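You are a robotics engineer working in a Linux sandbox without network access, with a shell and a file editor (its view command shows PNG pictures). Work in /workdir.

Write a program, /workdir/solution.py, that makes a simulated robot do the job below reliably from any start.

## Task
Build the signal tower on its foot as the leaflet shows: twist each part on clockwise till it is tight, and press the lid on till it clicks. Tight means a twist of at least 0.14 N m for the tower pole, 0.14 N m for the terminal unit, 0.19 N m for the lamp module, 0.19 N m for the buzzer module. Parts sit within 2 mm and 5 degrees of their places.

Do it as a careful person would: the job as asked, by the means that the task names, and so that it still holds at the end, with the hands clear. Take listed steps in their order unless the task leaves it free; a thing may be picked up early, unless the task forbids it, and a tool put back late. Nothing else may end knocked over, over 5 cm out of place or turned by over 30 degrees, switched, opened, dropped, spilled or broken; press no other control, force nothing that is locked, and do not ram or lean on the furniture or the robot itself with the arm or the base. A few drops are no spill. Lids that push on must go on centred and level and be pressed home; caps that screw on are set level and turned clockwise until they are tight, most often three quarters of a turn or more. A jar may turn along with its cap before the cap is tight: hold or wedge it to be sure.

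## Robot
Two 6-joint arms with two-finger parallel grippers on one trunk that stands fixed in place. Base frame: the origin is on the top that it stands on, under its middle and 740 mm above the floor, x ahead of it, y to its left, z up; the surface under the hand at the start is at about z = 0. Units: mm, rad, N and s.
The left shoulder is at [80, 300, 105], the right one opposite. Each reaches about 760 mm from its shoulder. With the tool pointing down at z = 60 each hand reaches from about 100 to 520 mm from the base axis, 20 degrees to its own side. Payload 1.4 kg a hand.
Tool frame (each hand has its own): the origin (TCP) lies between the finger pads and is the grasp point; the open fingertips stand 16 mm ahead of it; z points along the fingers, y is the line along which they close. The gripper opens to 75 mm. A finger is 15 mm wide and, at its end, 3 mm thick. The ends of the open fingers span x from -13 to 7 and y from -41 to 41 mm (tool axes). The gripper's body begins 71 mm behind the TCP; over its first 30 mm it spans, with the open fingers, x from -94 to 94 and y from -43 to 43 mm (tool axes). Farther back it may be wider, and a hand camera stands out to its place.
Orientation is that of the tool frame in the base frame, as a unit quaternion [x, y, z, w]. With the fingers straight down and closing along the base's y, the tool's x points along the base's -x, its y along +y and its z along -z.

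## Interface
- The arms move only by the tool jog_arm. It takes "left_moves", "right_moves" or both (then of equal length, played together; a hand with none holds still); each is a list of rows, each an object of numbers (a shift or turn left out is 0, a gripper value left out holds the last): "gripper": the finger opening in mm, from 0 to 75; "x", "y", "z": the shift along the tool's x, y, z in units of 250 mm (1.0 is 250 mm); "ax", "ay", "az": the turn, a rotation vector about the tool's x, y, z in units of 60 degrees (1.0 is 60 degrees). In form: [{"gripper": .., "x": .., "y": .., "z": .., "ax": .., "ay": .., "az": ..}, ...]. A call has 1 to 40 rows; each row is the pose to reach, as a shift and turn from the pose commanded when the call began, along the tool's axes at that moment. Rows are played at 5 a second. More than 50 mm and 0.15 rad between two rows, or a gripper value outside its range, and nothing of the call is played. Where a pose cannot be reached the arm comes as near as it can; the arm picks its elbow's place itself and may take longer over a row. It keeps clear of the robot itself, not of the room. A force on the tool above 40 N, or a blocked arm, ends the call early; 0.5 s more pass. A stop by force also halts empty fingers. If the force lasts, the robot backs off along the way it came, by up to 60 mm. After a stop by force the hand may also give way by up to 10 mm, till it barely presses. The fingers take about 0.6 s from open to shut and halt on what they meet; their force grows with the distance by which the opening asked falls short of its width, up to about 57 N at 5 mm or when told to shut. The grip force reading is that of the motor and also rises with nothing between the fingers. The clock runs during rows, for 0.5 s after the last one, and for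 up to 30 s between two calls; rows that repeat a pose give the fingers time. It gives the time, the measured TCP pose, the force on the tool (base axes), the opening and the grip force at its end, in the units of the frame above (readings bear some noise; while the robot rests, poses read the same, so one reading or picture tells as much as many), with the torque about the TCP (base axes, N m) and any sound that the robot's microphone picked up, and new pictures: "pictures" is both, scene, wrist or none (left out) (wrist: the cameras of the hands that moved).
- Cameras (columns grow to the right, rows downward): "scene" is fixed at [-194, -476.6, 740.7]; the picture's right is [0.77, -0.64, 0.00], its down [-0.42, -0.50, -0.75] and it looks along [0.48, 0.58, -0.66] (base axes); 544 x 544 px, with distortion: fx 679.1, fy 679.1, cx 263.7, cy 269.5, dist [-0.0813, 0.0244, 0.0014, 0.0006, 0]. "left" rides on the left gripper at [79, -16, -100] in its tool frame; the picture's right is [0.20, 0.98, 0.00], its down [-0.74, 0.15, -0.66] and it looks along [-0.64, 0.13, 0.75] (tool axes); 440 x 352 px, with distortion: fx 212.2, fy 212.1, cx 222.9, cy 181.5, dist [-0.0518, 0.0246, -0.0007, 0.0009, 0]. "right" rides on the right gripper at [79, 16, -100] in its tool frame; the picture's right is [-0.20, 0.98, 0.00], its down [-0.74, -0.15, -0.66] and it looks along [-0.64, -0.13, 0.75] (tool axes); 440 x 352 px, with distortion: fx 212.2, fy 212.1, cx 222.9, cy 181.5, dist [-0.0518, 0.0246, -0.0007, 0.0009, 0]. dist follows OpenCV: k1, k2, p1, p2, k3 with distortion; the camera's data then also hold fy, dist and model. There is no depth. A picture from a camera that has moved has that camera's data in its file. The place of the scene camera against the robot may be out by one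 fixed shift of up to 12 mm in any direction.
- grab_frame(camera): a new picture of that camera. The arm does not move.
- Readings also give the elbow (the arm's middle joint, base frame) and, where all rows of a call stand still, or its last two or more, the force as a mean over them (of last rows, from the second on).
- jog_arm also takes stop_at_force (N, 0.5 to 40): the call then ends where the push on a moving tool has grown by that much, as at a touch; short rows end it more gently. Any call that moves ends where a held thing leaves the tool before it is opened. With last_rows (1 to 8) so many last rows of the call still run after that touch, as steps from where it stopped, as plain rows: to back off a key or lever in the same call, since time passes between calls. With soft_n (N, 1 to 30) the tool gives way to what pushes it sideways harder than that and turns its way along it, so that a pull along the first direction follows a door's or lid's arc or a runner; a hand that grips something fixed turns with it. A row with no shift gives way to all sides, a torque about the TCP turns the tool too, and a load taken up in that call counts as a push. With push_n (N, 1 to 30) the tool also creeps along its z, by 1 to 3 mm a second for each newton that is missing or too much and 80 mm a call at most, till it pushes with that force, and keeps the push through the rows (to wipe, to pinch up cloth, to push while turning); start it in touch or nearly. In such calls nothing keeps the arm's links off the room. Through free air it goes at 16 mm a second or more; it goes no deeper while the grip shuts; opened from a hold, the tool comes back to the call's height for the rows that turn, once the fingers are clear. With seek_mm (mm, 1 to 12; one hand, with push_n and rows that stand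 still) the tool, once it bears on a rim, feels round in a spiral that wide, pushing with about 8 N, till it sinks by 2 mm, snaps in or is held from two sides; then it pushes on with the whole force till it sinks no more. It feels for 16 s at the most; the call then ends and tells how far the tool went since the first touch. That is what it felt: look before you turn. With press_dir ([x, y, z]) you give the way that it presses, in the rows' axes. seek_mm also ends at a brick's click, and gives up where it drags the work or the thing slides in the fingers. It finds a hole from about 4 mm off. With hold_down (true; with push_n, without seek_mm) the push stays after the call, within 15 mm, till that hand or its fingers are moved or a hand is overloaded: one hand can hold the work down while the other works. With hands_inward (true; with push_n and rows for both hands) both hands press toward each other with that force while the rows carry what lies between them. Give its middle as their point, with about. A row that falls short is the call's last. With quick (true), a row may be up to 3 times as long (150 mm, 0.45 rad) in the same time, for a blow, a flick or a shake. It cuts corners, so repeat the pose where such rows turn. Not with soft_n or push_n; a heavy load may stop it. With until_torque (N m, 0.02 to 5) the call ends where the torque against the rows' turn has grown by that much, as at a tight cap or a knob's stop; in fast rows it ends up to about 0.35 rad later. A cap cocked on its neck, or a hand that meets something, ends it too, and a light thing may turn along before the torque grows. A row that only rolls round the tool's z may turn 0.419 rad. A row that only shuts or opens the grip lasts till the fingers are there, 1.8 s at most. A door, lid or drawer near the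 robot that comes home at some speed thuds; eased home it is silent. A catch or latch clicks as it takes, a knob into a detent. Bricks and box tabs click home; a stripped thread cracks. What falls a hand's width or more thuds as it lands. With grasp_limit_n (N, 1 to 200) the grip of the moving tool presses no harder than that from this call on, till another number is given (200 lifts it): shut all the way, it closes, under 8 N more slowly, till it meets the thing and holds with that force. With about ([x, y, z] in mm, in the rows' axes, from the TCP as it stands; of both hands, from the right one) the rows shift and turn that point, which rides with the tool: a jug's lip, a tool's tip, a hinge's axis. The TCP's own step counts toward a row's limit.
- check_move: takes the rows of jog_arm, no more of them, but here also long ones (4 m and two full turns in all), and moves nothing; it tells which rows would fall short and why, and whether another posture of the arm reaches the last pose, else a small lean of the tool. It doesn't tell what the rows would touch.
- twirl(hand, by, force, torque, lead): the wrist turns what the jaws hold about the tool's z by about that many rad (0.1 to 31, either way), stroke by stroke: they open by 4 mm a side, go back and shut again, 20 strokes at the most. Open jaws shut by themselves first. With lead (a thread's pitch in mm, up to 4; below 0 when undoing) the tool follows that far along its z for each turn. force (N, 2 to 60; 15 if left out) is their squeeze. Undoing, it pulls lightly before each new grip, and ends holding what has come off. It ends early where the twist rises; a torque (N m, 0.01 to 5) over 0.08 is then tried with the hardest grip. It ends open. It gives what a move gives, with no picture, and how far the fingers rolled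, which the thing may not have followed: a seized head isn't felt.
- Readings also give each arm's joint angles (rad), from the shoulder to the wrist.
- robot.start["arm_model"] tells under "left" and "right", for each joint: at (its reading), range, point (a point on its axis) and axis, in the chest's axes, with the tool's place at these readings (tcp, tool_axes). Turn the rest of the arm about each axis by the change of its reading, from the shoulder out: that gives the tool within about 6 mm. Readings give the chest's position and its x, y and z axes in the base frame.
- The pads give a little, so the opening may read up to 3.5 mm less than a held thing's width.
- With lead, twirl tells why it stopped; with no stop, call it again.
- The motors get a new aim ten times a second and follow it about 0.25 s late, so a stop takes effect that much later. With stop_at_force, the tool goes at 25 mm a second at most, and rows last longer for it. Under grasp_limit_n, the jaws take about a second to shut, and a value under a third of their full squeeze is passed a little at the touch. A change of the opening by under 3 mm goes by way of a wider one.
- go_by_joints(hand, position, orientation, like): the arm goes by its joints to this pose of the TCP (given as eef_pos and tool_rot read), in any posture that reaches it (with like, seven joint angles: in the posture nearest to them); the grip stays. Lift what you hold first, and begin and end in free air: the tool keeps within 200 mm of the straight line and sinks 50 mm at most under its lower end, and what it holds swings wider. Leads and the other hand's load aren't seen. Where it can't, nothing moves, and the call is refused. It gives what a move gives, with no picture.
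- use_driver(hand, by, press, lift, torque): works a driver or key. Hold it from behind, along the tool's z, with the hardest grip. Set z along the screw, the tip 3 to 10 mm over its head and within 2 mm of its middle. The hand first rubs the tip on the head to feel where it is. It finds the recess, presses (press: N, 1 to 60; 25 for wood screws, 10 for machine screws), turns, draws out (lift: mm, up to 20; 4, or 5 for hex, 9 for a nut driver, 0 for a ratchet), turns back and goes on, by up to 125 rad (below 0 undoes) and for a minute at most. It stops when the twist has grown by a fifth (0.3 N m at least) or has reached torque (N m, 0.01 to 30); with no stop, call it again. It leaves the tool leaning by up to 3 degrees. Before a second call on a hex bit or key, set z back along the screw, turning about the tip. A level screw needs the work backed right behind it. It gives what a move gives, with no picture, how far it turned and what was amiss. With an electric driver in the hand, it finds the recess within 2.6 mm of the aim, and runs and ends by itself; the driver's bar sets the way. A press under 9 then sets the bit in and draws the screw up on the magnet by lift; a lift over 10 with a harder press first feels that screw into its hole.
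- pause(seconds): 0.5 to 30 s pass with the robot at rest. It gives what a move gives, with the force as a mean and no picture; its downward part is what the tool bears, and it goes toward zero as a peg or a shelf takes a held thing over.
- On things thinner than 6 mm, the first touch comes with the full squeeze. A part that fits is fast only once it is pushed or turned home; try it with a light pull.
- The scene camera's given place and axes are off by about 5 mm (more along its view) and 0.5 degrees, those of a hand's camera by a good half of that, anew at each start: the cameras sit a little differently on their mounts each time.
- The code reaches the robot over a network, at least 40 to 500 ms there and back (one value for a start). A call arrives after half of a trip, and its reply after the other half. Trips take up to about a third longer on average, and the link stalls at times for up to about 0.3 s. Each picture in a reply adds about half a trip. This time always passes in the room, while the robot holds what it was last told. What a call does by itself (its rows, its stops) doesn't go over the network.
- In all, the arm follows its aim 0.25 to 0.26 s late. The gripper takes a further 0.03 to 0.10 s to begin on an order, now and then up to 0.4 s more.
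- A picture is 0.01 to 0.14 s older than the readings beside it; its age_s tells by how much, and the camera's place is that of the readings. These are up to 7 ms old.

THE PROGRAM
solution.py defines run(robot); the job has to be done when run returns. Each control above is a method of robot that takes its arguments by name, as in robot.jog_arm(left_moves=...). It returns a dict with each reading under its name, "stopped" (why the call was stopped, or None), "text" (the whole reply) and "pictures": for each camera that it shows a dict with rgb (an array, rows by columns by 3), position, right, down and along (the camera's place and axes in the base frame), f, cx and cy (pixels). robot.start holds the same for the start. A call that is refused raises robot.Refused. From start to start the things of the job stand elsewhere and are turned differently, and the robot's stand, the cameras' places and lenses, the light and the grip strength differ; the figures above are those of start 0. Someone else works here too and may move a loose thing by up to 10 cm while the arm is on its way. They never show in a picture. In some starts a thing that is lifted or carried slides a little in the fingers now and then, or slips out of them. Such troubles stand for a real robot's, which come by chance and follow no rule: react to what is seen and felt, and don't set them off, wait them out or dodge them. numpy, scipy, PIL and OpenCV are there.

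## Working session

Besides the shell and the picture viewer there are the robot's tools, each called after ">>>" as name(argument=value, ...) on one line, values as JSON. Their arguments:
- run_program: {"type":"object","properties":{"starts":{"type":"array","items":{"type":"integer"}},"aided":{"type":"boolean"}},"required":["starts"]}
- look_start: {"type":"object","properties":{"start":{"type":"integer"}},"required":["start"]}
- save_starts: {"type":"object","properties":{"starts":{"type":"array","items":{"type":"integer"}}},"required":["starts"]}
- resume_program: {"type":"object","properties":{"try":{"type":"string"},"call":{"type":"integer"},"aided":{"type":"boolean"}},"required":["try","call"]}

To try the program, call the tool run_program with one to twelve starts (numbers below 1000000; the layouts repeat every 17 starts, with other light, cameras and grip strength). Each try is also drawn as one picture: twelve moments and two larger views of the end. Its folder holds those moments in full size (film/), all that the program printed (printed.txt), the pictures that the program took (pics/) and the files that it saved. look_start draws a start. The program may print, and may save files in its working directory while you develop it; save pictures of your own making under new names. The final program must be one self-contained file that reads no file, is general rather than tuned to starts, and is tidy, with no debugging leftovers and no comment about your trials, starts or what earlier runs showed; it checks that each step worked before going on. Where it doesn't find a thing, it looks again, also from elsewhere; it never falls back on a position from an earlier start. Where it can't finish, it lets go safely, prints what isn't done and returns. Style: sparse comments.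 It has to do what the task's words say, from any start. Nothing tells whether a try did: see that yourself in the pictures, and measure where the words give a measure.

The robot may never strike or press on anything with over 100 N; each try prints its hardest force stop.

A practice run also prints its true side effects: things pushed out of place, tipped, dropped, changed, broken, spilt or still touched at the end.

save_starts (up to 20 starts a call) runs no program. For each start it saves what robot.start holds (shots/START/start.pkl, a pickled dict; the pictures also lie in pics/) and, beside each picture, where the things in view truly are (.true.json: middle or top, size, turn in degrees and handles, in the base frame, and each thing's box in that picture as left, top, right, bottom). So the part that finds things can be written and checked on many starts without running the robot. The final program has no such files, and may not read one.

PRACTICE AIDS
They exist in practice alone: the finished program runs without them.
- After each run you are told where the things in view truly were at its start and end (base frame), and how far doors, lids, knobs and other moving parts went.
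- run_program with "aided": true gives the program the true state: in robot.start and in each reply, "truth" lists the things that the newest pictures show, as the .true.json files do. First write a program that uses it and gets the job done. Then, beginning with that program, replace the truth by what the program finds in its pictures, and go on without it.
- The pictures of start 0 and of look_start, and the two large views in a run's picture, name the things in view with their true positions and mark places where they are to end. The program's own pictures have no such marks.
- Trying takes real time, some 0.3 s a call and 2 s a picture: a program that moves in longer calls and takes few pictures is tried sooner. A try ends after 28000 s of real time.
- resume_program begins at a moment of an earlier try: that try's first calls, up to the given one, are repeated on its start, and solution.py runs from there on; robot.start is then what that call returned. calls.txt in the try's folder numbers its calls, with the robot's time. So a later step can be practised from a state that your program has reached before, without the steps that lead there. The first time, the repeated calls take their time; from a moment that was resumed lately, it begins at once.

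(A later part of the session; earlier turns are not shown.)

```bash
cd /workdir; cat dev/src/4_job.py; cat dev/build.py
```

```text
# ---- The job ----

# In the leaflet's order: height of the seat, way down and turn until home, torque asked for, the height on
# the part that is gripped, this far beyond the TCP, and the height at which a fallen part is gripped.
Part = namedtuple('Part', 'seat travel twist torque hold deep low')
PARTS = {
    'pole': Part(14.4, 4.5, 6 * np.pi, .14, 36, 0, 11),
    'terminal unit': Part(64.4, 4.5, 6 * np.pi, .14, 23, 0, 24),
    'green lamp': Part(100.6, 2, np.pi / 2, .19, 22, 0, 15),
    'amber lamp': Part(136.7, 2, np.pi / 2, .19, 22, 0, 15),
    'red lamp': Part(172.8, 2, np.pi / 2, .19, 22, 0, 15),
    'buzzer': Part(208.9, 2, np.pi / 2, .19, 22, 0, 15),
    'lid': Part(245.2, 1.3, 0, 0, 4.5, 15, 4.5),
}
# Postures as reach, swing, height, heading and tilt.
DRAWN_BACK = (160, 0, 150, 0, 0)
REST = (150, -.4, 150, -.4, .15)
SURVEY = [(150, .2, 150, -.45, 0), (150, .3, 150, .45, 0), (170, .9, 150, 1.45, 0), (280, .9, 150, 1.7, 0), (300, .8, 140, .8, .3),
          (280, .8, 150, -.2, 0), (250, .5, 190, .6, .55), (200, .5, 190, 1.5, .45)]
SEARCH_POINTS = [(x, y, 0) for x in (330, 140) for y in (0, 180, -180)] + [(x, y, 0) for y in (400, -400) for x in (350, 130)]
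TILTS = np.arange(-.56, 1.2, .14)
ABOVE, HOVER, PRESS = 55, 42, 6
# Where a part is tried on its seat, along and across the line of sight.
NUDGES = [(0, 0), (0, 0), (2.5, 0), (-2.5, 0), (5, 0), (-5, 0), (0, 2), (0, -2), (7.5, 0), (-7.5, 0)]
ATTEMPTS = 10

Hold = namedtuple('Hold', 'cost arm grip spin last', defaults=[None])


def cheapest(holds):
    return min(holds, key=lambda hold: hold.cost)


def grip_on(name, tilt, tipped=0., deep=0):
    """A part in tool axes, as held by a hand that is tilted forward; a fallen part is tipped forward."""
    part = PARTS[name]
    hold, deep = part.hold, max(deep, part.deep)
    if tipped:
        fallen = resting(name, (0, 0), rot(1, tipped) @ UP)
        hold, deep = part.low, max(deep, 23 - (fallen.origin + part.low * fallen.axis)[2])
    axis = -np.array([np.sin(tilt + tipped), 0, np.cos(tilt + tipped)])
    return Thing(SHAPES[name], [-3 + .7 * deep * np.sin(tilt), 0, deep] - hold * axis, axis)


def grip_by_ends(name, side, deep):
    axis = np.array([0, side, 0])
    return Thing(SHAPES[name], [-3, 0, deep] - axis * SHAPES[name][-1][2] / 2, axis)


def by_ends(grip):
    return abs(grip.axis[1]) > .7


def top_freedom(grip):
    """From 0 to 1: how well the other hand gets at the top of a part that is held like this."""
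    return 0 if by_ends(grip) else ramp(abs(wrap(np.arctan2(-grip.axis[0], -grip.axis[2]) - .3)), 1.8, 2.4)


def width(grip):
    return grip.height if by_ends(grip) else 2 * grip.radius


def opening(grip):
    return min(width(grip) + 22, 75)


class Builder:
    def __init__(self, robot):
        self.failures = (Mishap, robot.Refused)
        self.arms = [Arm(robot, side) for side in ('left', 'right')]
        self.arms[0].other, self.arms[1].other = self.arms[::-1]
        self.table = Table(self.arms)
        self.known, self.random = None, self.table.random
        self.last_seen = {}
        self.seated = False

    def survey(self):
        for arm in self.arms:
            arm.move([arm.posture(*DRAWN_BACK)])
        pictures = []
        for arm in self.arms:
            for view in SURVEY:
                arm.move([arm.posture(*view)], 1)
                pictures.append(arm.look())
            arm.move([arm.posture(*DRAWN_BACK), arm.posture(*REST)], 1)
        self.table.learn(pictures)
        self.known = self.table.known
        note('known', {n: t.origin[:2].round().tolist() for n, t in self.known.items()})

    def go(self, arm, goal, fingers=None):
        arm.move(self.table.route(arm, goal, max(arm.gap, fingers or 0)), fingers=fingers)

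    def rest(self, arm):
        if norm(arm.q - arm.posture(*REST)) > .1:
            self.go(arm, arm.posture(*REST))

    def travel(self, arm, goal, fingers=None):
        self.rest(arm.other)
        self.arm = arm
        self.go(arm, goal, fingers)

    # Finding things

    def views(self, point, distance, but):
        """Two pictures of a place, from different sides."""
        arm = min(self.arms, key=lambda a: norm(a.base - point) - 100 * (a is self.arm))
        q = arm.posture(*self.random.uniform([140, -1.5, 90, -2, -.2], [430, 1.6, 300, 2.4, .7], (4000, 5)).T)
        q = q[self.table.room(arm, q, 75) > ROOMY]
        eye, axes = arm.camera(q)
        ray = unit(point - eye)
        cost = 25 * norm(ray - unit(axes @ [0, -.35, 1])) ** 2 + ray[:, 2] + abs(norm(point - eye) - distance) / 150
        cost += 2 * self.table.hidden(point + 20 * UP, eye, but)
        pictures = []
        for _ in range(2):
            self.travel(arm, q[cost.argmin()], 75)
            pictures.append(arm.look())
            cost += 2 * ramp(norm(ray - ray[cost.argmin()]), .8, .2)
        return pictures

    def find(self, name):
        """Looks around, first where the thing was last, and checks each find from close by."""
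        pictures, lost = [], name in self.last_seen
        on_tower = [self.seat(name).shifted(PARTS[name].travel / 2 * UP)] if lost else []
        self.known.update({name: seat for seat in on_tower})
        try:
            for point in self.last_seen.get(name, []) + SEARCH_POINTS:
                pictures += self.views(np.array(point), 280, name)
                poses = self.table.search(pictures, name, lost)[:1]
                if poses:
                    near = poses[0].middle
                    pictures += self.views(near, 170, name)
                    poses = [pose for pose in self.table.search(pictures, name, lost) if norm(pose.middle - near) < 40][:14]
                thing = self.table.identify(pictures, name, poses + on_tower)
                if thing:
                    break
                self.table.doubts += [(name, pose.middle) for pose in poses[:1]]
            else:
                self.table.doubts.clear()
                raise Mishap('it is nowhere to be seen')
        finally:
            self.known.pop(name, None)
        self.seated = lost and norm(thing.middle - on_tower[0].middle) < 1
        if not self.seated:
            self.known[name] = thing
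            if look_up(self.table.heights, thing.middle) and self.table.plausible(thing) == 1:
                self.table.chart(pictures, [thing])

    def lose(self, name, where):
        self.known.pop(name, None)
        near_tower = norm((where - self.seat(name).origin)[:2]) < 50
        self.last_seen[name] = [self.seat(name).origin] * int(near_tower) + [where * [1, 1, 0]]

    def give_up_place(self, name, why):
        place = self.known[name].middle
        self.table.doubts.append((name, place))
        self.lose(name, place)
        raise Mishap(why)

    # Planning

    def seat(self, name):
        return Thing(SHAPES[name], self.known['foot'].origin + PARTS[name].seat * UP)

    def best_pick(self, name, thing, arm, grip):
        spins = np.linspace(-np.pi, np.pi, 64, endpoint=False)
        q = arm.holding(grip, thing, spins[:, None], [0, 25, ABOVE])
        room = self.table.room(arm, q, opening(grip), name).min(1)
        backward, roll, _ = arm.tool(q[:, 0])[1][:, 2].T
        cost = crowding(room) + .2 * (q[:, 0, 4:] ** 2).sum(1) + .5 * np.maximum(backward, 0) ** 2 + 20 * ramp(abs(roll), .2, .6)
        cost += 4 * self.table.hidden(thing.middle, arm.camera(q[:, -1])[0], name)
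        cost[(room < 2) | (abs(roll) > .6)] = np.inf
        return Hold(cost.min(), arm, grip, spins[cost.argmin()])

    def best_arc(self, name, arm, grip):
        """The run of headings over which the hand can best turn a part on the tower."""
        seat, twist = self.seat(name), PARTS[name].twist
        bearing = seat.origin - arm.base
        spins = np.arctan2(bearing[1], bearing[0]) + np.arange(-2.4, 2.4, .06)
        room = self.table.room(arm, arm.holding(grip, seat, spins[:, None], [0, HOVER]), opening(grip), 'foot').min(1)
        options = [Hold(np.inf, arm, grip, 0)]
        for least in (25, 19, 14, 9, 5):
            runs, count = ndimage.label(room > least)
            for run in (spins[runs == i + 1] for i in range(count)):
                span = min(run[-1] - run[0], 1.3 * twist)
                if span >= min(.6, twist):
                    cost = crowding(least) + (.4 * twist + 1) / max(span, 1e-3) * (twist > 0) + 5 * max(np.arccos(-grip.axis[2]) - .8, 0)
                    options.append(Hold(cost, arm, grip, run.mean() + span / 2, run.mean() - span / 2))
        return cheapest(options)

    def shaken(self, holds, shake):
        return [hold._replace(cost=hold.cost + shake * self.random.random()) for hold in holds]

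    def plan(self, name, shake):
        """How to pick an upright part up, and where to take it: to the tower or, for another grip, to a free spot."""
        ways = [(arm, grip_on(name, tilt)) for arm in self.arms for tilt in TILTS]
        picks = self.shaken([self.best_pick(name, self.known[name], *way) for way in ways], shake)
        arcs = [self.best_arc(name, *way) for way in ways]
        pick_cost, arc_cost = (np.array([hold.cost for hold in holds]) for holds in (picks, arcs))
        i = (pick_cost + arc_cost).argmin()
        options = [(pick_cost[i] + arc_cost[i], picks[i], arcs[i], None)]
        if options[0][0] > pick_cost.min() + arc_cost.min() + 4:
            for point in self.table.free_spots(name):
                spot = resting(name, point)
                puts = [self.best_pick(name, spot, *way) for way in ways]
                put_cost = np.array([hold.cost for hold in puts])
                i = (pick_cost + put_cost).argmin()
                options.append((pick_cost[i] + put_cost[i] + (put_cost + arc_cost).min() + 3, picks[i], puts[i], spot))
        cost, pick, place, spot = min(options, key=lambda option: option[0])
        note('plan', name, round(cost, 1), pick.arm.side, np.round([np.arcsin(-pick.grip.axis[0]), pick.cost, pick.spin], 2), np.round([place.cost, place.spin, place.last or 0], 2), spot and spot.origin)
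        return (pick, place, spot) if np.isfinite(cost) else None

    def plan_rescue(self, name, shake):
        """How to pick up a part that has fallen or is hemmed in, if possible so that its top stays free."""
        thing, picks = self.known[name], []
        tipped = np.arccos(thing.axis[2])
        for deep in (0, 10):
            grips = [grip_on(name, tilt, side * tipped, deep) for side in (1, -1) for tilt in TILTS]
            grips += [grip_by_ends(name, side, deep) for side in (1, -1) if abs(thing.axis[2]) < .5]
            for pick in (self.best_pick(name, thing, arm, grip) for arm in self.arms for grip in grips):
                freedom = top_freedom(pick.grip)
                picks.append(pick._replace(cost=pick.cost + .3 * deep + (4 * (1 - freedom) if freedom else 12)))
        pick = cheapest(self.shaken(picks, shake))
        note('rescue', name, pick.arm.side, np.round([np.arctan2(-pick.grip.axis[0], -pick.grip.axis[2]), pick.cost, pick.spin], 2))
        if np.isinf(pick.cost):
            self.give_up_place(name, 'no hand can reach it')
        return pick

    def plan_meeting(self, name):
        """A posture in which the hand offers its part, with the other hand's grip and orientation for taking it."""
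        giver, taker, options = self.arm, self.arm.other, []
        for tilt in (0, .3, .6):
            q = self.random.uniform(LOWER, UPPER, (100000, 6))
            q = q[(abs(giver.tool(q)[0] - [270, 0, 260]) < [130, 220, 120]).all(1)]
            (p, R), grip = giver.tool(q), grip_on(name, tilt)
            facing = R @ frame_about(giver.held.axis).T @ rot(2, self.random.uniform(0, 2 * np.pi, len(q))) @ frame_about(grip.axis)
            p = p + R @ giver.held.origin - facing @ grip.origin
            taking = np.stack([taker.joints(p - back * facing[..., 2], facing) for back in (0, ABOVE)], 1)
            room = self.table.room(taker, taking, opening(grip), alone=True).min(1)
            q, taking, facing, room = (values[room > 10] for values in (q, taking[:, 0], facing, room))
            room = np.minimum(room, self.table.room(giver, q, opening(grip), load=giver.held, alone=True))
            (ours, sizes), (theirs, radii) = giver.balls(q, giver.gap), taker.balls(taking, opening(grip))
            apart = (norm(ours[:, :, None] - theirs[:, None]) - sizes[:, None] - radii).min((1, 2))
            options += zip(crowding(room - 8) + crowding(apart), room, apart, q, [grip] * len(q), facing)
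        _, room, apart, *meeting = min(options, key=lambda option: option[0], default=(0, 0, 0))
        note('meeting', len(options), round(room), round(apart))
        if room < 10 or apart < 0:
            raise Mishap('the hands cannot meet')
        return meeting

    # Picking and carrying

    def locate(self, name, reach):
        """Measures a loose part from close by; it must be within half of this reach from its known place."""
        picture, thing, others = self.arm.look(), self.known[name], self.table.things(name)
        _, guess = picture.match(thing, reach, others=others, plane=UP, trust=.2)
        score, guess = picture.match(guess, 2, others=others)
        sighting = score > (.17 if name == 'pole' else .25) and picture.measure(guess, others, 1.5, .01 + .1 * norm(thing.axis[:2]))
        note('locate', name, round(float(score), 2), sighting and (sighting.fitted.middle - thing.middle).round(1), sighting and (sighting.fitted.axis - thing.axis).round(2), sighting and round(picture.marks(name, sighting.fitted), 1), truth(self, name))
        if not sighting:
            self.give_up_place(name, 'it is not where it was')
        found = self.known[name] = thing.headed(sighting.fitted.axis).shifted(sighting.fitted.middle - thing.middle)
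        if norm(found.middle - thing.middle) > reach / 2 + 2 or norm(found.axis - thing.axis) > .2:
            raise Mishap('it has been moved')

    def close_on(self, arm, grip):
        """Shuts the fingers, gently at first; tells whether the part is between them."""
        arm.grip(0, 12)
        arm.grip(0)
        return abs(arm.gap - width(grip) + 1) < 4

    def pick(self, name, hold):
        arm, grip = hold.arm, hold.grip
        self.travel(arm, arm.holding(grip, self.known[name], hold.spin, ABOVE), opening(grip))
        self.locate(name, 14)
        arm.move(arm.holding(grip, self.known[name], hold.spin, [ABOVE - 5, 30, 8]), .5)
        self.locate(name, 6)
        arm.reach(arm.holding(grip, self.known[name], hold.spin), 1)
        if not self.close_on(arm, grip):
            self.give_up_place(name, 'the fingers missed it')
        self.take_up(name, arm, self.known.pop(name))
        p, R = arm.tool(arm.q)
        arm.move([arm.joints(p + lift * UP, R) for lift in (15, ABOVE)], .5)

    def take_up(self, name, arm, part):
        part = part.within(*arm.tool(arm.q))
        self.arm, arm.held = arm, part.shifted([0, -part.middle[1], 0])
        self.follow(name, arm.look())
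< truncated lines 289-294 >
... .02)]
        slide = slid.origin - expected.origin
        doubt = .06 + .01 * max(norm(slide[:2]) + .5 * slide[2], 0)
        scores = [picture.score(fit.fitted) - bias if fit else 0 for fit, bias in zip(fits, (0, doubt))]
        part = max(scores) > .2 and fits[np.argmax(scores)].fitted
        note('follow', name, np.round(scores, 2), (slid.origin - expected.origin).round(1), part and (part.middle - expected.middle).round(1), part and np.degrees(part.axis - expected.axis).round(1), self.arm.gap)
        if not part:
            raise Mishap('it has slid in the fingers')
        self.arm.held = part.within(*picture.tool)

    def hand_over(self, name):
        """The other hand takes the part by its top."""
        giver, taker = self.arm, self.arm.other
        offer, grip, facing = self.plan_meeting(name)
        self.travel(giver, offer)
        self.follow(name, giver.look())
        part = giver.held.out_of(*giver.tool(giver.q))
        facing = turn(np.cross(facing @ grip.axis, part.axis)) @ facing

        def taking(*backs):
            return [taker.joints(part.origin - facing @ (grip.origin + back * UP), facing) for back in backs]

        self.go(taker, *taking(ABOVE), opening(grip))
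        for backs in ((ABOVE, 40, 25), (10, 0)):
            picture = taker.look()
            score, guess = picture.match(part, 9, trust=.2)
            sighting = score > .3 and picture.measure(guess, (), 3, .02)
            note('offered', round(float(score), 2), sighting and (sighting.fitted.middle - part.middle).round(1), part.middle, truth(self, name), picture=picture, part=part)
            if sighting:
                part = part.shifted(sighting.fitted.middle - part.middle)
            taker.move(taking(*backs), .4)
        taker.reach(*taking(0), 1.5)
        if not self.close_on(taker, grip):
            raise Mishap('the other hand missed it')
        giver.held, taker.held = None, grip
        giver.release()
        p, R = giver.tool(giver.q)
        giver.move([giver.joints(p - back * R[:, 2], R) for back in (20, 40, ABOVE)], .4)
        self.take_up(name, taker, part)

    def put_down(self, name, spot, spin):
        arm = self.arm
        self.travel(arm, arm.holding(arm.held, spot, spin, ABOVE))
        # A light grip lets a part that hangs lower than thought slide up as it lands.
        arm.grip(0, 10)
        arm.reach(arm.holding(arm.held, spot, spin, 5), 1)
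        arm.move([arm.holding(arm.held, spot, spin, -3)], .1)
        grip, arm.held, self.known[name] = arm.held, None, resting(name, spot.middle, spot.axis)
        arm.release()
        arm.move(arm.holding(grip, spot, spin, [20, ABOVE]), .5)

    def put_away(self, name):
        """Puts the held part on a free spot, upright if the grip allows; how it rests there is to be seen anew."""
        for drop in (0, 8, 20):
            spots = [resting(name, point, axis).shifted(drop * UP)
                     for point in self.table.free_spots(name) for axis in np.r_[np.eye(3), -np.eye(3)]]
            puts = [self.best_pick(name, spot, self.arm, self.arm.held) for spot in spots]
            i = np.argmin([put.cost + 5 * (spot.axis[2] < 1) + 3 * (spot.axis[2] == 0) for spot, put in zip(spots, puts)])
            note('put away', name, drop, spots[i].middle, spots[i].axis, round(puts[i].cost, 1))
            if np.isfinite(puts[i].cost):
                self.put_down(name, spots[i], puts[i].spin)
                return self.lose(name, spots[i].middle)
        raise Mishap('there is no place to put it down')

    def fetch(self, name, shake):
        """Picks a part up with a grip that suits the tower; gives the arc for that grip, or None if it sits there already."""
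        for _ in range(5):
            if name not in self.known and not self.seated:
                self.find(name)
            if self.seated:
                return None
            plan = self.known[name].axis[2] > .5 and self.plan(name, shake)
            if not plan:
                pick = self.plan_rescue(name, shake)
                self.pick(name, pick)
                if top_freedom(pick.grip):
                    self.hand_over(name)
                self.put_away(name)
                continue
            pick, place, spot = plan
            self.pick(name, pick)
            if not spot:
                return place
            self.put_down(name, spot, place.spin)
        raise Mishap('no grip suits the tower')

    # At the tower

    def sight_seat(self, name, picture, part, learn=False):
        """Where this picture shows the part's seat on the tower."""
        tower, others = self.known['foot'], [part] + self.table.things('foot')
        score, guess = picture.match(tower, 6 if learn else 3, 5 * learn, others, least=.25)
        sighting = score > .2 and picture.measure(tower, others, 3 if learn else 1, .006, guess)
        if not sighting:
            raise Mishap('the tower is not to be seen')
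        if learn:
            self.table.sightings.append(('foot', sighting))
            self.table.calibrate([picture])
            self.known['foot'] = Thing(tower.shape, self.table.places['foot'])
        seen = sighting.seen.out_of(picture.eye, picture.axes)
        note('tower', round(float(score), 2), (seen.origin + PARTS[name].seat * seen.axis - self.seat(name).origin).round(1), np.degrees(seen.axis[:2]).round(1), self.known['foot'].origin.round(1))
        return Thing(SHAPES[name], seen.origin + PARTS[name].seat * seen.axis)

    def offset(self, name, learn=False):
        """Gives the seat, and the held part's offset from it and lean."""
        picture = self.arm.look()
        self.follow(name, picture)
        seat = self.sight_seat(name, picture, self.arm.held.out_of(*picture.tool), learn)
        if learn:
            self.follow(name, picture)
        part = self.arm.held.out_of(*picture.tool)
        note('offset', (part.origin - seat.origin).round(1), np.degrees(part.axis[:2]).round(1), truth(self, name))
        return seat, part.origin - seat.origin, norm(part.axis[:2])

    def set_on(self, name, arc):
        arm, part = self.arm, PARTS[name]
        low = self.known['foot'].height - part.seat + 7
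        self.travel(arm, arm.holding(arm.held, self.seat(name), arc.spin, HOVER))
        seat, _, _ = self.offset(name, True)
        arm.reach(arm.holding(arm.held, seat, arc.spin, low + 10), 2)
        seat, _, _ = self.offset(name, True)
        away = unit((seat.origin - arm.camera(arm.q)[0]) * [1, 1, 0])
        for nudge in np.array(NUDGES) @ [away, np.cross(UP, away)]:
            for _ in range(3):
                arm.reach(arm.holding(arm.held, seat.shifted(nudge), arc.spin, low))
                seat, offset, lean = self.offset(name)
                if norm((offset - nudge)[:2]) < 1.2 and lean < .02:
                    break
            arm.move(arm.holding(arm.held, seat.shifted(nudge), arc.spin, [part.travel + 2, part.travel - 3]), .1)
            seat, offset, lean = self.offset(name)
            if offset[2] < part.travel + 1.8 and norm((offset - nudge / 2)[:2]) < 3 + norm(nudge) / 2 and lean < .05:
                arm.held = arm.held.shifted(-nudge @ arm.tool(arm.q)[1])
                return seat
        raise Mishap('it does not go on')

    def take_hold(self, name, seat, grip, arc, lift, force):
        """Lets go of the part on the tower and grips it anew at the start of the arc."""
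        arm = self.arm
        arm.release()
        y = arm.tool(arm.q)[1][:, 1]
        middle = (arc.spin + arc.last) / 2
        spin = middle + wrap(np.arctan2(-y[0], y[1]) - middle)
        arm.move(arm.holding(grip, seat, np.linspace(spin, arc.spin, 12), lift), 1)
        arm.reach(arm.holding(grip, seat, arc.spin, lift), 1.4)
        arm.grip(0, force)
        if abs(arm.gap - width(grip)) > 4:
            self.seated = False
            self.lose(name, seat.origin)
            raise Mishap('it is not on the tower')

    def twist(self, name, seat, grip, arc):
        """Turns a seated part clockwise, stroke by stroke, until it is tight."""
        arm, part = self.arm, PARTS[name]
        clutch, tight = 1600 / width(grip), 2 * part.torque + .1
        arm.grip(0, clutch)
        turned, spin = 0, arc.spin
        while turned < part.twist + 8:
            if spin < arc.last + .12:
                self.take_hold(name, seat, grip, arc, part.travel * ramp(turned, part.twist, 0), clutch)
                spin = arc.spin
            quick = turned < part.twist - .6
            stroke = part.twist - .4 - turned if quick and turned else .4
            spins = np.arange(spin, max(arc.last, spin - stroke), -.05)
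            path = arm.holding(grip, seat, spins, part.travel * ramp(turned + spin - spins, part.twist, 0) - PRESS)
            firm = arm.move(path[1::2] if quick else path, .8 if quick else .3, until_torque=tight - .1)
            reached = spins[norm((path - arm.q) * [1, 0, 0, 1, 1, 1]).argmin()]
            note('stroke', firm, 'T', arm.torque, 'F', arm.reply[arm.side + '_force'], round(turned + spin - reached, 2), arm.gap, truth(self, name))
            if arm.torque > tight + .15:
                return reached
            if firm or arm.torque > tight - .15:
                for reached in reached - np.arange(.04, .25, .03):
                    arm.move([arm.holding(grip, seat, reached, -PRESS / 2)], .3)
                    note('  step', 'T', arm.torque, 'F', arm.reply[arm.side + '_force'], round(turned + spin - reached, 2), arm.gap, truth(self, name))
                    if arm.torque > tight:
                        return reached
            turned, spin = turned + max(spin - reached, .1), reached
        self.seated, arm.held = False, grip
        arm.move([arm.holding(grip, seat, spin, HOVER)], .3)
        raise Mishap('it does not get tight')

    def press(self, name, seat, grip, arc):
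        arm = self.arm
        for depth in range(6, 40, 5):
            if 'snap' in arm.heard or 'click' in arm.heard:
                break
            arm.move([arm.holding(grip, seat, arc.spin, -depth)], .1)
            note('press', depth, arm.heard, arm.reply[arm.side + '_force'], truth(self, name))
        else:
            raise Mishap('it does not click')
        return arc.spin

    def check_seated(self, name):
        picture = self.arm.look()
        seat = self.sight_seat(name, picture, self.seat(name))
        score, guess = picture.match(seat, 5)
        sighting = score > .2 and picture.measure(seat, (), 2, .01, guess)
        note('on tower', name, round(float(score), 2), sighting and (sighting.fitted.origin - seat.origin).round(1), truth(self, name))
        if not sighting or (sighting.fitted.origin - seat.origin)[2] > 3.5:
            raise Mishap('it does not sit right on the tower')

    def mount(self, name, shake):
        part, arc = PARTS[name], self.fetch(name, shake)
        if self.seated:
            arc = cheapest(self.shaken([self.best_arc(name, arm, grip_on(name, tilt)) for arm in self.arms for tilt in TILTS], shake))
            self.travel(arc.arm, arc.arm.holding(arc.grip, self.seat(name), arc.spin, HOVER), opening(arc.grip))
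            seat, grip = self.sight_seat(name, self.arm.look(), self.seat(name), True), None
        else:
            self.arm.heard = ''
            seat = self.set_on(name, arc)
            grip, self.arm.held, self.seated = self.arm.held, None, True
        if not grip or norm(grip.middle - arc.grip.middle) > 4.5 or norm(grip.axis - arc.grip.axis) > .1:
            grip = arc.grip
            self.take_hold(name, seat, grip, arc, part.travel, 15)
        spin = (self.twist if part.twist else self.press)(name, seat, grip, arc)
        self.arm.release()
        self.check_seated(name)
        self.arm.move(self.arm.holding(grip, seat, spin, [15, HOVER]), .5)
        rings = [(r, low + part.seat, high + part.seat, look) for r, low, high, look in SHAPES[name]]
        self.known['foot'] = Thing(self.known['foot'].shape[:-1] + rings, self.known['foot'].origin)
        self.seated = False

    # Getting over mishaps

    def back_off(self, arm):
        p, R = arm.tool(arm.q)
        ways = unit(np.array([UP, UP - R[:, 2], -R[:, 2], UP - 2 * R[:, 2]]))
        q = arm.joints(p + np.array([.5, 1])[:, None, None] * HOVER * ways, np.tile(R, (2, 4, 1, 1))).clip(LOWER + .05, UPPER - .05)
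        room = np.minimum(*self.table.clearance(arm, np.r_[q[1], [arm.q]], arm.gap, None, arm.held, arm.other.q))
        room[:4] -= 10 * norm(ways - ways[1]) * (R[2, 2] < -.3) + 50 * norm(ways - ways[2]) * bool(arm.other.held)
        if room[:4].max() > min(room[4], 10):
            arm.move(q[:, room[:4].argmax()], .4)

    def get_clear(self, name):
        """Lets go of a part that stands, backs off, and puts a carried part down."""
        for arm in sorted(self.arms, key=lambda a: bool(a.held)):
            if arm.held:
                arm.grip(0)
            if arm.held and arm.gap < 6:
                arm.held = None
                self.lose(name, arm.tool(arm.q)[0])
            if norm(arm.q - arm.posture(*REST)) > .1:
                if not arm.held:
                    arm.release()
                self.back_off(arm)
            if arm.held:
                self.arm = arm
                self.put_away(name)

    def insist(self, name, step, attempts=ATTEMPTS):
        """Repeats a step, with more and more chance in its plans, till it works; tells whether it did."""
        for attempt in range(attempts):
            try:
                if attempt and name in PARTS:
                    self.get_clear(name)
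                step(min(attempt, 3))
                return True
            except self.failures as mishap:
                print(f'{name}: {mishap}')
        return False

    def build(self):
        """Gives the parts that are not on the tower in the end."""
        left = list(PARTS)
        self.survey()
        for name in CUES:
            if name not in self.known:
                self.insist(name, lambda _: self.find(name), 1)
        while 'foot' in self.known and left and self.insist(left[0], lambda shake: self.mount(left[0], shake)):
            left.pop(0)
        if left:
            self.insist(left[0], lambda _: self.get_clear(left[0]), 3)
        for arm in (self.arm, self.arm.other):
            self.insist(arm.side + ' arm', lambda _: self.rest(arm), 3)
        return left


def run(robot):
    left = Builder(robot).build()
    print('Not done: ' + ', '.join(left) if left else 'The tower is built.')
import sys,glob,re
src=''.join(open(f).read() for f in sorted(glob.glob('/workdir/dev/src/[0-9]*.py')))
hooks=open('/workdir/dev/hooks.py').read()
open('/workdir/dev/sol.py','w').write(src+hooks)
if sys.argv[1:]==['final']:
    open('/workdir/solution.py','w').write(''.join(l for l in src.splitlines(True) if not l.lstrip().startswith('note(')))
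else:
    open('/workdir/solution.py','w').write(src+hooks+''.join(open('/workdir/dev/'+f).read() for f in sys.argv[1:]))
```

```bash
cd /workdir; sed -n '/def take_up/,/def hand_over/p' dev/src/4_job.py; python3 dev/build.py final; wc solution.py; grep -n "note\|truth" solution.py; python3 -c "import solution"; cp solution.py dev/final_v2.py; rm -rf dev/src_v2; cp -r dev/src dev/src_v2; ls runs | tail -8
```

```text
    def take_up(self, name, arm, part):
        part = part.within(*arm.tool(arm.q))
        self.arm, arm.held = arm, part.shifted([0, -part.middle[1], 0])
        self.follow(name, arm.look())

    def follow(self, name, picture):
        """Keeps track of how the part sits in the fingers."""
        expected = self.arm.held.out_of(*picture.tool)
        _, slid = picture.match(expected.shifted(-12 * expected.axis), 18, plane=picture.tool[1][:, 1])
        fits = [picture.measure(expected, (), 1, .012), picture.measure(slid, (), 1.5, .02)]
        slide = slid.origin - expected.origin
        doubt = .06 + .01 * max(norm(slide[:2]) + .5 * slide[2], 0)
        scores = [picture.score(fit.fitted) - bias if fit else 0 for fit, bias in zip(fits, (0, doubt))]
        part = max(scores) > .2 and fits[np.argmax(scores)].fitted
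        note('follow', name, np.round(scores, 2), (slid.origin - expected.origin).round(1), part and (part.middle - expected.middle).round(1), part and np.degrees(part.axis - expected.axis).round(1), self.arm.gap)
        if not part:
            raise Mishap('it has slid in the fingers')
        self.arm.held = part.within(*picture.tool)

    def hand_over(self, name):
 1393  8838 71466 solution.py
044_start70
044_start71
045_start64
045_start65
045_start69
045_start70
045_start71
045_start72
```

>>> run_program(starts=[102,103,104,105,106,107,108,109,110,111,112,113])

```text
start 102: the program ran to its end; ended at 766 s after 375 calls; force stops 0; side effects: none; picture: runs/046_start102/film.png
truly, at the start (base frame, mm): tower pole middle [246.0, 40.0, 30.0], turned 21.0 degrees; terminal unit middle [174.0, 167.0, 21.0], turned 10.0 degrees; lamp module middle [388.0, -105.0, 21.0], turned -7.0 degrees; lamp module middle [374.0, 284.0, 21.0], turned -103.0 degrees; lamp module middle [191.0, -132.0, 21.0], turned 40.0 degrees; buzzer module middle [374.0, 54.0, 21.0], turned -136.0 degrees; tower lid middle [173.0, 64.0, 8.0], turned 167.0 degrees; small maze ring middle [456.0, -311.0, 9.0], turned -30.0 degrees; brass nut middle [445.0, -450.0, 8.0], turned -90.0 degrees; clear cover middle [295.0, -430.0, 22.0], turned -70.0 degrees; cover rest middle [295.0, -430.0, 6.0], turned -90.0 degrees; leaflet middle [569.0, 120.0, 133.0], turned -90.0 degrees; ring binder middle [530.0, 620.0, 159.0], turned -90.0 degrees; leaflet middle [591.0, -680.0, 133.0], turned -90.0 degrees
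truly, at the end (base frame, mm): tower pole middle [300.0, 120.0, 44.0], turned 149.0 degrees; terminal unit middle [300.0, 120.0, 85.0], turned 116.0 degrees; lamp module middle [300.0, 120.0, 122.0], turned -6.0 degrees; lamp module middle [300.0, 120.0, 158.0], turned -171.0 degrees; lamp module middle [300.0, 120.0, 194.0], turned 41.0 degrees; buzzer module middle [300.0, 120.0, 230.0], turned 145.0 degrees; tower lid middle [300.0, 120.0, 254.0], turned 155.0 degrees; clear cover middle [295.0, -430.0, 22.0], turned -70.0 degrees; cover rest middle [295.0, -430.0, 6.0], turned -90.0 degrees; brass nut middle [445.0, -450.0, 8.0], turned -90.0 degrees; small maze ring middle [456.0, -311.0, 9.0], turned -30.0 degrees; ring binder middle [530.0, 620.0, 159.0], turned -90.0 degrees; leaflet middle [569.0, 120.0, 133.0], turned -90.0 degrees
The tower is built.

start 103: the program ran to its end; ended at 834 s after 403 calls; force stops 0; side effects: none; picture: runs/046_start103/film.png
truly, at the start (base frame, mm): tower pole middle [295.0, 113.0, 30.0], turned 90.0 degrees; terminal unit middle [399.0, 113.0, 21.0], turned -137.0 degrees; lamp module middle [381.0, -103.0, 21.0], turned 7.0 degrees; lamp module middle [307.0, 273.0, 21.0], turned -107.0 degrees; lamp module middle [176.0, -68.0, 21.0], turned 80.0 degrees; buzzer module middle [296.0, 17.0, 21.0], turned -41.0 degrees; tower lid middle [278.0, -200.0, 8.0], turned 53.0 degrees; ring binder middle [530.0, 420.0, 159.0], turned -90.0 degrees; leaflet middle [569.0, -128.0, 133.0], turned -86.0 degrees; small maze ring middle [456.0, -511.0, 9.0], turned -30.0 degrees; clear cover middle [295.0, -630.0, 22.0], turned -70.0 degrees; cover rest middle [295.0, -630.0, 6.0], turned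 -90.0 degrees
truly, at the end (base frame, mm): tower pole middle [300.0, -80.0, 44.0], turned -180.0 degrees; terminal unit middle [300.0, -80.0, 85.0], turned -34.0 degrees; lamp module middle [300.0, -80.0, 122.0], turned 58.0 degrees; lamp module middle [300.0, -80.0, 158.0], turned 166.0 degrees; lamp module middle [300.0, -80.0, 194.0], turned 46.0 degrees; buzzer module middle [300.0, -80.0, 230.0], turned -93.0 degrees; tower lid middle [300.0, -80.0, 254.0], turned 54.0 degrees; clear cover middle [295.0, -630.0, 22.0], turned -70.0 degrees; cover rest middle [295.0, -630.0, 6.0], turned -90.0 degrees; small maze ring middle [456.0, -511.0, 9.0], turned -30.0 degrees; ring binder middle [530.0, 420.0, 159.0], turned -90.0 degrees; brass nut middle [445.0, -650.0, 8.0], turned -90.0 degrees; leaflet middle [569.0, -128.0, 133.0], turned -86.0 degrees
The tower is built.

start 104: the program ran to its end; ended at 814 s after 398 calls; force stops 0; side effects: none; picture: runs/046_start104/film.png
truly, at the start (base frame, mm): tower pole middle [363.0, -34.0, 30.0], turned 38.0 degrees; terminal unit middle [386.0, 69.0, 21.0], turned -154.0 degrees; lamp module middle [386.0, -150.0, 21.0], turned 62.0 degrees; lamp module middle [399.0, 399.0, 21.0], turned 96.0 degrees; lamp module middle [197.0, 101.0, 21.0], turned 58.0 degrees; buzzer module middle [322.0, 296.0, 21.0], turned -48.0 degrees; tower lid middle [245.0, 14.0, 8.0], turned -13.0 degrees; small maze ring middle [456.0, -311.0, 9.0], turned -30.0 degrees; leaflet middle [573.0, 220.0, 133.0], turned -89.0 degrees; brass nut middle [445.0, -450.0, 8.0], turned -90.0 degrees; clear cover middle [295.0, -430.0, 22.0], turned -70.0 degrees; cover rest middle [295.0, -430.0, 6.0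], turned -90.0 degrees; ring binder middle [530.0, 620.0, 159.0], turned -90.0 degrees; leaflet middle [591.0, -680.0, 133.0], turned -90.0 degrees
truly, at the end (base frame, mm): tower pole middle [300.0, 120.0, 44.0], turned 152.0 degrees; terminal unit middle [300.0, 120.0, 85.0], turned -2.0 degrees; lamp module middle [300.0, 120.0, 122.0], turned 70.0 degrees; lamp module middle [300.0, 120.0, 158.0], turned -16.0 degrees; lamp module middle [300.0, 120.0, 194.0], turned 8.0 degrees; buzzer module middle [300.0, 120.0, 230.0], turned -139.0 degrees; tower lid middle [300.0, 120.0, 254.0], turned 6.0 degrees; clear cover middle [295.0, -430.0, 22.0], turned -70.0 degrees; cover rest middle [295.0, -430.0, 6.0], turned -90.0 degrees; small maze ring middle [456.0, -311.0, 9.0], turned -30.0 degrees; brass nut middle [445.0, -450.0, 8.0], turned -90.0 degrees; leaflet middle [573.0, 220.0, 133.0], turned -89.0 degrees; ring binder middle [530.0, 620.0, 159.0], turned -90.0 degrees
amber lamp: it is not where it was
The tower is built.

start 105: the program ran to its end; ended at 847 s after 411 calls; force stops 0; side effects: none; picture: runs/046_start105/film.png
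truly, at the start (base frame, mm): tower pole middle [191.0, -192.0, 30.0], turned 122.0 degrees; terminal unit middle [184.0, 54.0, 21.0], turned 99.0 degrees; lamp module middle [255.0, -115.0, 21.0], turned 100.0 degrees; lamp module middle [295.0, 291.0, 21.0], turned 135.0 degrees; lamp module middle [120.0, -72.0, 21.0], turned -46.0 degrees; buzzer module middle [372.0, 84.0, 21.0], turned -136.0 degrees; tower lid middle [256.0, 144.0, 8.0], turned -108.0 degrees; small maze ring middle [456.0, -411.0, 9.0], turned -30.0 degrees; ring binder middle [530.0, 520.0, 159.0], turned -90.0 degrees; clear cover middle [295.0, -530.0, 22.0], turned -70.0 degrees; cover rest middle [295.0, -530.0, 6.0], turned -90.0 degrees; brass nut middle [445.0, -550.0, 8.0], turned -90.0 degrees; leaflet middle [537.0, -30.0, 133.0], turned -95.0 degrees
truly, at the end (base frame, mm): tower pole middle [300.0, 20.0, 44.0], turned -74.0 degrees; terminal unit middle [300.0, 20.0, 85.0], turned -169.0 degrees; lamp module middle [300.0, 20.0, 122.0], turned 92.0 degrees; lamp module middle [300.0, 20.0, 158.0], turned 13.0 degrees; lamp module middle [300.0, 20.0, 194.0], turned -48.0 degrees; buzzer module middle [300.0, 20.0, 230.0], turned -140.0 degrees; tower lid middle [300.0, 20.0, 254.0], turned -123.0 degrees; clear cover middle [295.0, -530.0, 22.0], turned -70.0 degrees; cover rest middle [295.0, -530.0, 6.0], turned -90.0 degrees; small maze ring middle [456.0, -411.0, 9.0], turned -30.0 degrees; brass nut middle [445.0, -550.0, 8.0], turned -90.0 degrees; ring binder middle [530.0, 520.0, 159.0], turned -90.0 degrees
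amber lamp: it is not where it was
The tower is built.

start 106: the program ran to its end; ended at 735 s after 374 calls; force stops 0; side effects: none; picture: runs/046_start106/film.png
truly, at the start (base frame, mm): tower pole middle [364.0, 139.0, 30.0], turned 175.0 degrees; terminal unit middle [191.0, 201.0, 21.0], turned -37.0 degrees; lamp module middle [254.0, -162.0, 21.0], turned 96.0 degrees; lamp module middle [402.0, 421.0, 21.0], turned -147.0 degrees; lamp module middle [152.0, 42.0, 21.0], turned 82.0 degrees; buzzer module middle [313.0, 279.0, 21.0], turned -17.0 degrees; tower lid middle [319.0, -10.0, 8.0], turned 120.0 degrees; small maze ring middle [456.0, -311.0, 9.0], turned -30.0 degrees; brass nut middle [445.0, -450.0, 8.0], turned -90.0 degrees; clear cover middle [295.0, -430.0, 22.0], turned -70.0 degrees; cover rest middle [295.0, -430.0, 6.0], turned -90.0 degrees; leaflet middle [516.0, 113.0, 133.0], turned -87.0 degrees; ring binder middle [530.0, 620.0, 159.0], turned -90.0 degrees; leaflet middle [591.0, -680.0, 133.0], turned -90.0 degrees
truly, at the end (base frame, mm): tower pole middle [300.0, 120.0, 44.0], turned -122.0 degrees; terminal unit middle [300.0, 120.0, 85.0], turned 23.0 degrees; lamp module middle [300.0, 120.0, 122.0], turned 106.0 degrees; lamp module middle [300.0, 120.0, 158.0], turned 126.0 degrees; lamp module middle [300.0, 120.0, 194.0], turned 27.0 degrees; buzzer module middle [300.0, 120.0, 230.0], turned -112.0 degrees; tower lid middle [300.0, 120.0, 254.0], turned 130.0 degrees; clear cover middle [295.0, -430.0, 22.0], turned -70.0 degrees; cover rest middle [295.0, -430.0, 6.0], turned -90.0 degrees; brass nut middle [445.0, -450.0, 8.0], turned -90.0 degrees; small maze ring middle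 [456.0, -311.0, 9.0], turned -30.0 degrees; leaflet middle [516.0, 113.0, 133.0], turned -87.0 degrees; ring binder middle [530.0, 620.0, 159.0], turned -90.0 degrees
The tower is built.

start 107: the program ran to its end; ended at 690 s after 354 calls; force stops 0; side effects: none; picture: runs/046_start107/film.png
truly, at the start (base frame, mm): tower pole middle [181.0, -69.0, 30.0], turned -115.0 degrees; terminal unit middle [221.0, 58.0, 21.0], turned -106.0 degrees; lamp module middle [303.0, -70.0, 21.0], turned 169.0 degrees; lamp module middle [190.0, 284.0, 21.0], turned -102.0 degrees; lamp module middle [350.0, 34.0, 21.0], turned 43.0 degrees; buzzer module middle [299.0, 300.0, 21.0], turned -63.0 degrees; tower lid middle [426.0, 221.0, 8.0], turned -38.0 degrees; small maze ring middle [456.0, -261.0, 9.0], turned -30.0 degrees; brass nut middle [445.0, -400.0, 8.0], turned -90.0 degrees; clear cover middle [295.0, -380.0, 22.0], turned -70.0 degrees; cover rest middle [295.0, -380.0, 6.0], turned -90.0 degrees; leaflet middle [587.0, 303.0, 133.0], turned -90.0 degrees; leaflet middle [591.0, -630.0, 133.0], turned -90.0 degrees; ring binder middle [530.0, 670.0, 159.0], turned -90.0 degrees
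truly, at the end (base frame, mm): tower pole middle [300.0, 170.0, 44.0], turned 47.0 degrees; terminal unit middle [300.0, 170.0, 85.0], turned 39.0 degrees; lamp module middle [300.0, 170.0, 122.0], turned 166.0 degrees; lamp module middle [300.0, 170.0, 158.0], turned 147.0 degrees; lamp module middle [300.0, 170.0, 194.0], turned 8.0 degrees; buzzer module middle [300.0, 170.0, 230.0], turned -105.0 degrees; tower lid middle [300.0, 170.0, 254.0], turned -54.0 degrees; clear cover middle [295.0, -380.0, 22.0], turned -70.0 degrees; cover rest middle [295.0, -380.0, 6.0], turned -90.0 degrees; brass nut middle [445.0, -400.0, 8.0], turned -90.0 degrees; small maze ring middle [456.0, -261.0, 9.0], turned -30.0 degrees; leaflet middle [587.0, 303.0, 133.0], turned -90.0 degrees
The tower is built.

start 108: the program ran to its end; ended at 707 s after 344 calls; force stops 0; side effects: none; picture: runs/046_start108/film.png
truly, at the start (base frame, mm): tower pole middle [210.0, 176.0, 30.0], turned 45.0 degrees; terminal unit middle [187.0, -38.0, 21.0], turned -28.0 degrees; lamp module middle [289.0, -190.0, 21.0], turned -85.0 degrees; lamp module middle [355.0, 76.0, 21.0], turned -76.0 degrees; lamp module middle [138.0, -184.0, 21.0], turned 28.0 degrees; buzzer module middle [201.0, 85.0, 21.0], turned 19.0 degrees; tower lid middle [370.0, -215.0, 8.0], turned -98.0 degrees; small maze ring middle [456.0, -411.0, 9.0], turned -30.0 degrees; ring binder middle [530.0, 520.0, 159.0], turned -90.0 degrees; clear cover middle [295.0, -530.0, 22.0], turned -70.0 degrees; cover rest middle [295.0, -530.0, 6.0], turned -90.0 degrees; brass nut middle [445.0, -550.0, 8.0], turned -90.0 degrees; leaflet middle [539.0, -9.0, 133.0], turned -89.0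 degrees
truly, at the end (base frame, mm): tower pole middle [300.0, 20.0, 44.0], turned 124.0 degrees; terminal unit middle [300.0, 20.0, 85.0], turned 101.0 degrees; lamp module middle [300.0, 20.0, 122.0], turned -91.0 degrees; lamp module middle [300.0, 20.0, 158.0], turned -179.0 degrees; lamp module middle [300.0, 20.0, 194.0], turned 83.0 degrees; buzzer module middle [300.0, 20.0, 230.0], turned -37.0 degrees; tower lid middle [300.0, 20.0, 254.0], turned -60.0 degrees; clear cover middle [295.0, -530.0, 22.0], turned -70.0 degrees; cover rest middle [295.0, -530.0, 6.0], turned -90.0 degrees; small maze ring middle [456.0, -411.0, 9.0], turned -30.0 degrees; brass nut middle [445.0, -550.0, 8.0], turned -90.0 degrees
The tower is built.

start 109: the program ran to its end; ended at 986 s after 558 calls; force stops 0; side effects: none; picture: runs/046_start109/film.png
truly, at the start (base frame, mm): tower pole middle [420.0, -118.0, 30.0], turned 174.0 degrees; terminal unit middle [127.0, 148.0, 21.0], turned -41.0 degrees; lamp module middle [353.0, -83.0, 21.0], turned 7.0 degrees; lamp module middle [297.0, 283.0, 21.0], turned 129.0 degrees; lamp module middle [178.0, -146.0, 21.0], turned 45.0 degrees; buzzer module middle [249.0, 28.0, 21.0], turned 67.0 degrees; tower lid middle [210.0, 126.0, 8.0], turned 88.0 degrees; small maze ring middle [456.0, -311.0, 9.0], turned -30.0 degrees; leaflet middle [510.0, 206.0, 133.0], turned -90.0 degrees; brass nut middle [445.0, -450.0, 8.0], turned -90.0 degrees; clear cover middle [295.0, -430.0, 22.0], turned -70.0 degrees; cover rest middle [295.0, -430.0, 6.0], turned -90.0 degrees; ring binder middle [530.0, 620.0, 159.0], turned -90.0 degrees; leaflet middle [591.0, -680.0, 133.0], turned -90.0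 degrees
truly, at the end (base frame, mm): lamp module middle [300.0, 120.0, 122.0], turned -23.0 degrees; lamp module middle [300.0, 120.0, 158.0], turned 53.0 degrees; lamp module middle [300.0, 120.0, 194.0], turned 48.0 degrees; buzzer module middle [300.0, 120.0, 230.0], turned -1.0 degrees; tower lid middle [300.0, 120.0, 254.0], turned 103.0 degrees; clear cover middle [295.0, -430.0, 22.0], turned -70.0 degrees; cover rest middle [295.0, -430.0, 6.0], turned -90.0 degrees; small maze ring middle [456.0, -311.0, 9.0], turned -30.0 degrees; brass nut middle [445.0, -450.0, 8.0], turned -90.0 degrees; leaflet middle [510.0, 206.0, 133.0], turned -90.0 degrees; ring binder middle [530.0, 620.0, 159.0], turned -90.0 degrees
pole: stopped in row 24 (left hand): the held thing left the tool; the commanded pose is now the measured one
The tower is built.

start 110: the program ran to its end; ended at 878 s after 451 calls; force stops 0; side effects: none; picture: runs/046_start110/film.png
truly, at the start (base frame, mm): tower pole middle [146.0, -43.0, 30.0], turned -86.0 degrees; terminal unit middle [330.0, 218.0, 21.0], turned 45.0 degrees; lamp module middle [235.0, -336.0, 21.0], turned -1.0 degrees; lamp module middle [307.0, 57.0, 21.0], turned -26.0 degrees; lamp module middle [302.0, -188.0, 21.0], turned -13.0 degrees; buzzer module middle [23.0, 104.0, 21.0], turned -36.0 degrees; tower lid middle [207.0, -137.0, 8.0], turned 108.0 degrees; ring binder middle [480.0, 470.0, 159.0], turned -90.0 degrees; small maze ring middle [406.0, -461.0, 9.0], turned -30.0 degrees; leaflet middle [522.0, 1.0, 133.0], turned -91.0 degrees; brass nut middle [395.0, -600.0, 8.0], turned -90.0 degrees; clear cover middle [245.0, -580.0, 22.0], turned -70.0 degrees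; cover rest middle [245.0, -580.0, 6.0], turned -90.0 degrees
truly, at the end (base frame, mm): lamp module middle [250.0, -30.0, 122.0], turned 73.0 degrees; lamp module middle [250.0, -30.0, 158.0], turned -61.0 degrees; lamp module middle [250.0, -30.0, 194.0], turned -32.0 degrees; buzzer module middle [250.0, -30.0, 230.0], turned -66.0 degrees; tower lid middle [250.0, -30.0, 254.0], turned 91.0 degrees; clear cover middle [245.0, -580.0, 22.0], turned -70.0 degrees; cover rest middle [245.0, -580.0, 6.0], turned -90.0 degrees; small maze ring middle [406.0, -461.0, 9.0], turned -30.0 degrees; ring binder middle [480.0, 470.0, 159.0], turned -90.0 degrees; brass nut middle [395.0, -600.0, 8.0], turned -90.0 degrees
The tower is built.

start 111: the program ran to its end; ended at 944 s after 451 calls; force stops 0; side effects: none; picture: runs/046_start111/film.png
truly, at the start (base frame, mm): tower pole middle [194.0, 66.0, 30.0], turned 78.0 degrees; terminal unit middle [332.0, 281.0, 21.0], turned 12.0 degrees; lamp module middle [361.0, 134.0, 21.0], turned 136.0 degrees; lamp module middle [292.0, 39.0, 21.0], turned -173.0 degrees; lamp module middle [417.0, -21.0, 21.0], turned 50.0 degrees; buzzer module middle [216.0, 319.0, 21.0], turned -18.0 degrees; tower lid middle [412.0, -106.0, 8.0], turned 68.0 degrees; small maze ring middle [456.0, -311.0, 9.0], turned -30.0 degrees; brass nut middle [445.0, -450.0, 8.0], turned -90.0 degrees; clear cover middle [295.0, -430.0, 22.0], turned -70.0 degrees; cover rest middle [295.0, -430.0, 6.0], turned -90.0 degrees; leaflet middle [575.0, 70.0, 133.0], turned -88.0 degrees; ring binder middle [530.0, 620.0, 159.0], turned -90.0 degrees; leaflet middle [591.0, -680.0, 133.0], turned -90.0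 degrees
truly, at the end (base frame, mm): tower pole middle [300.0, 120.0, 44.0], turned -138.0 degrees; terminal unit middle [300.0, 120.0, 85.0], turned 46.0 degrees; lamp module middle [300.0, 120.0, 122.0], turned -3.0 degrees; lamp module middle [300.0, 120.0, 158.0], turned 128.0 degrees; lamp module middle [300.0, 120.0, 194.0], turned 39.0 degrees; buzzer module middle [300.0, 120.0, 230.0], turned -165.0 degrees; tower lid middle [300.0, 120.0, 254.0], turned 98.0 degrees; clear cover middle [295.0, -430.0, 22.0], turned -70.0 degrees; cover rest middle [295.0, -430.0, 6.0], turned -90.0 degrees; brass nut middle [445.0, -450.0, 8.0], turned -90.0 degrees; small maze ring middle [456.0, -311.0, 9.0], turned -30.0 degrees; ring binder middle [530.0, 620.0, 159.0], turned -90.0 degrees
amber lamp: it is not where it was
The tower is built.

start 112: the program ran to its end; ended at 872 s after 347 calls; force stops 0; side effects: none; picture: runs/046_start112/film.png
truly, at the start (base frame, mm): tower pole middle [394.0, 7.0, 30.0], turned 96.0 degrees; terminal unit middle [50.0, 99.0, 21.0], turned 82.0 degrees; lamp module middle [249.0, -44.0, 21.0], turned 174.0 degrees; lamp module middle [166.0, -3.0, 21.0], turned 13.0 degrees; lamp module middle [220.0, -145.0, 21.0], turned 150.0 degrees; buzzer module middle [270.0, 153.0, 21.0], turned 157.0 degrees; tower lid middle [255.0, -282.0, 8.0], turned -173.0 degrees; small maze ring middle [406.0, -361.0, 9.0], turned -30.0 degrees; brass nut middle [395.0, -500.0, 8.0], turned -90.0 degrees; clear cover middle [245.0, -480.0, 22.0], turned -70.0 degrees; cover rest middle [245.0, -480.0, 6.0], turned -90.0 degrees; ring binder middle [480.0, 570.0, 159.0], turned -90.0 degrees; leaflet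 middle [525.0, 19.0, 133.0], turned -91.0 degrees
truly, at the end (base frame, mm): lamp module middle [250.0, 70.0, 122.0], turned 144.0 degrees; lamp module middle [250.0, 70.0, 158.0], turned -31.0 degrees; lamp module middle [250.0, 70.0, 194.0], turned 138.0 degrees; buzzer module middle [250.0, 70.0, 230.0], turned 137.0 degrees; tower lid middle [250.0, 70.0, 254.0], turned -77.0 degrees; clear cover middle [245.0, -480.0, 22.0], turned -70.0 degrees; cover rest middle [245.0, -480.0, 6.0], turned -90.0 degrees; small maze ring middle [406.0, -361.0, 9.0], turned -30.0 degrees; brass nut middle [395.0, -500.0, 8.0], turned -90.0 degrees; ring binder middle [480.0, 570.0, 159.0], turned -90.0 degrees
The tower is built.

start 113: the program ran to its end; ended at 795 s after 340 calls; force stops 0; side effects: none; picture: runs/046_start113/film.png
truly, at the start (base frame, mm): tower pole middle [185.0, -382.0, 30.0], turned -65.0 degrees; terminal unit middle [96.0, 3.0, 21.0], turned -155.0 degrees; lamp module middle [366.0, -81.0, 21.0], turned -137.0 degrees; lamp module middle [227.0, 58.0, 21.0], turned -22.0 degrees; lamp module middle [397.0, -261.0, 21.0], turned 137.0 degrees; buzzer module middle [195.0, -182.0, 21.0], turned 137.0 degrees; tower lid middle [407.0, -166.0, 8.0], turned -67.0 degrees; leaflet middle [567.0, -199.0, 133.0], turned -90.0 degrees; ring binder middle [530.0, 320.0, 159.0], turned -90.0 degrees; small maze ring middle [456.0, -611.0, 9.0], turned -30.0 degrees
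truly, at the end (base frame, mm): tower pole middle [300.0, -180.0, 44.0], turned 151.0 degrees; terminal unit middle [300.0, -180.0, 85.0], turned -63.0 degrees; lamp module middle [300.0, -180.0, 122.0], turned -172.0 degrees; lamp module middle [300.0, -180.0, 158.0], turned -90.0 degrees; lamp module middle [300.0, -180.0, 194.0], turned 126.0 degrees; buzzer module middle [300.0, -180.0, 230.0], turned 124.0 degrees; tower lid middle [300.0, -180.0, 254.0], turned 21.0 degrees; ring binder middle [530.0, 320.0, 159.0], turned -90.0 degrees; small maze ring middle [456.0, -611.0, 9.0], turned -30.0 degrees; leaflet middle [567.0, -199.0, 133.0], turned -90.0 degrees; clear cover middle [295.0, -730.0, 22.0], turned -70.0 degrees; cover rest middle [295.0, -730.0, 6.0], turned -90.0 degrees
The tower is built.
```

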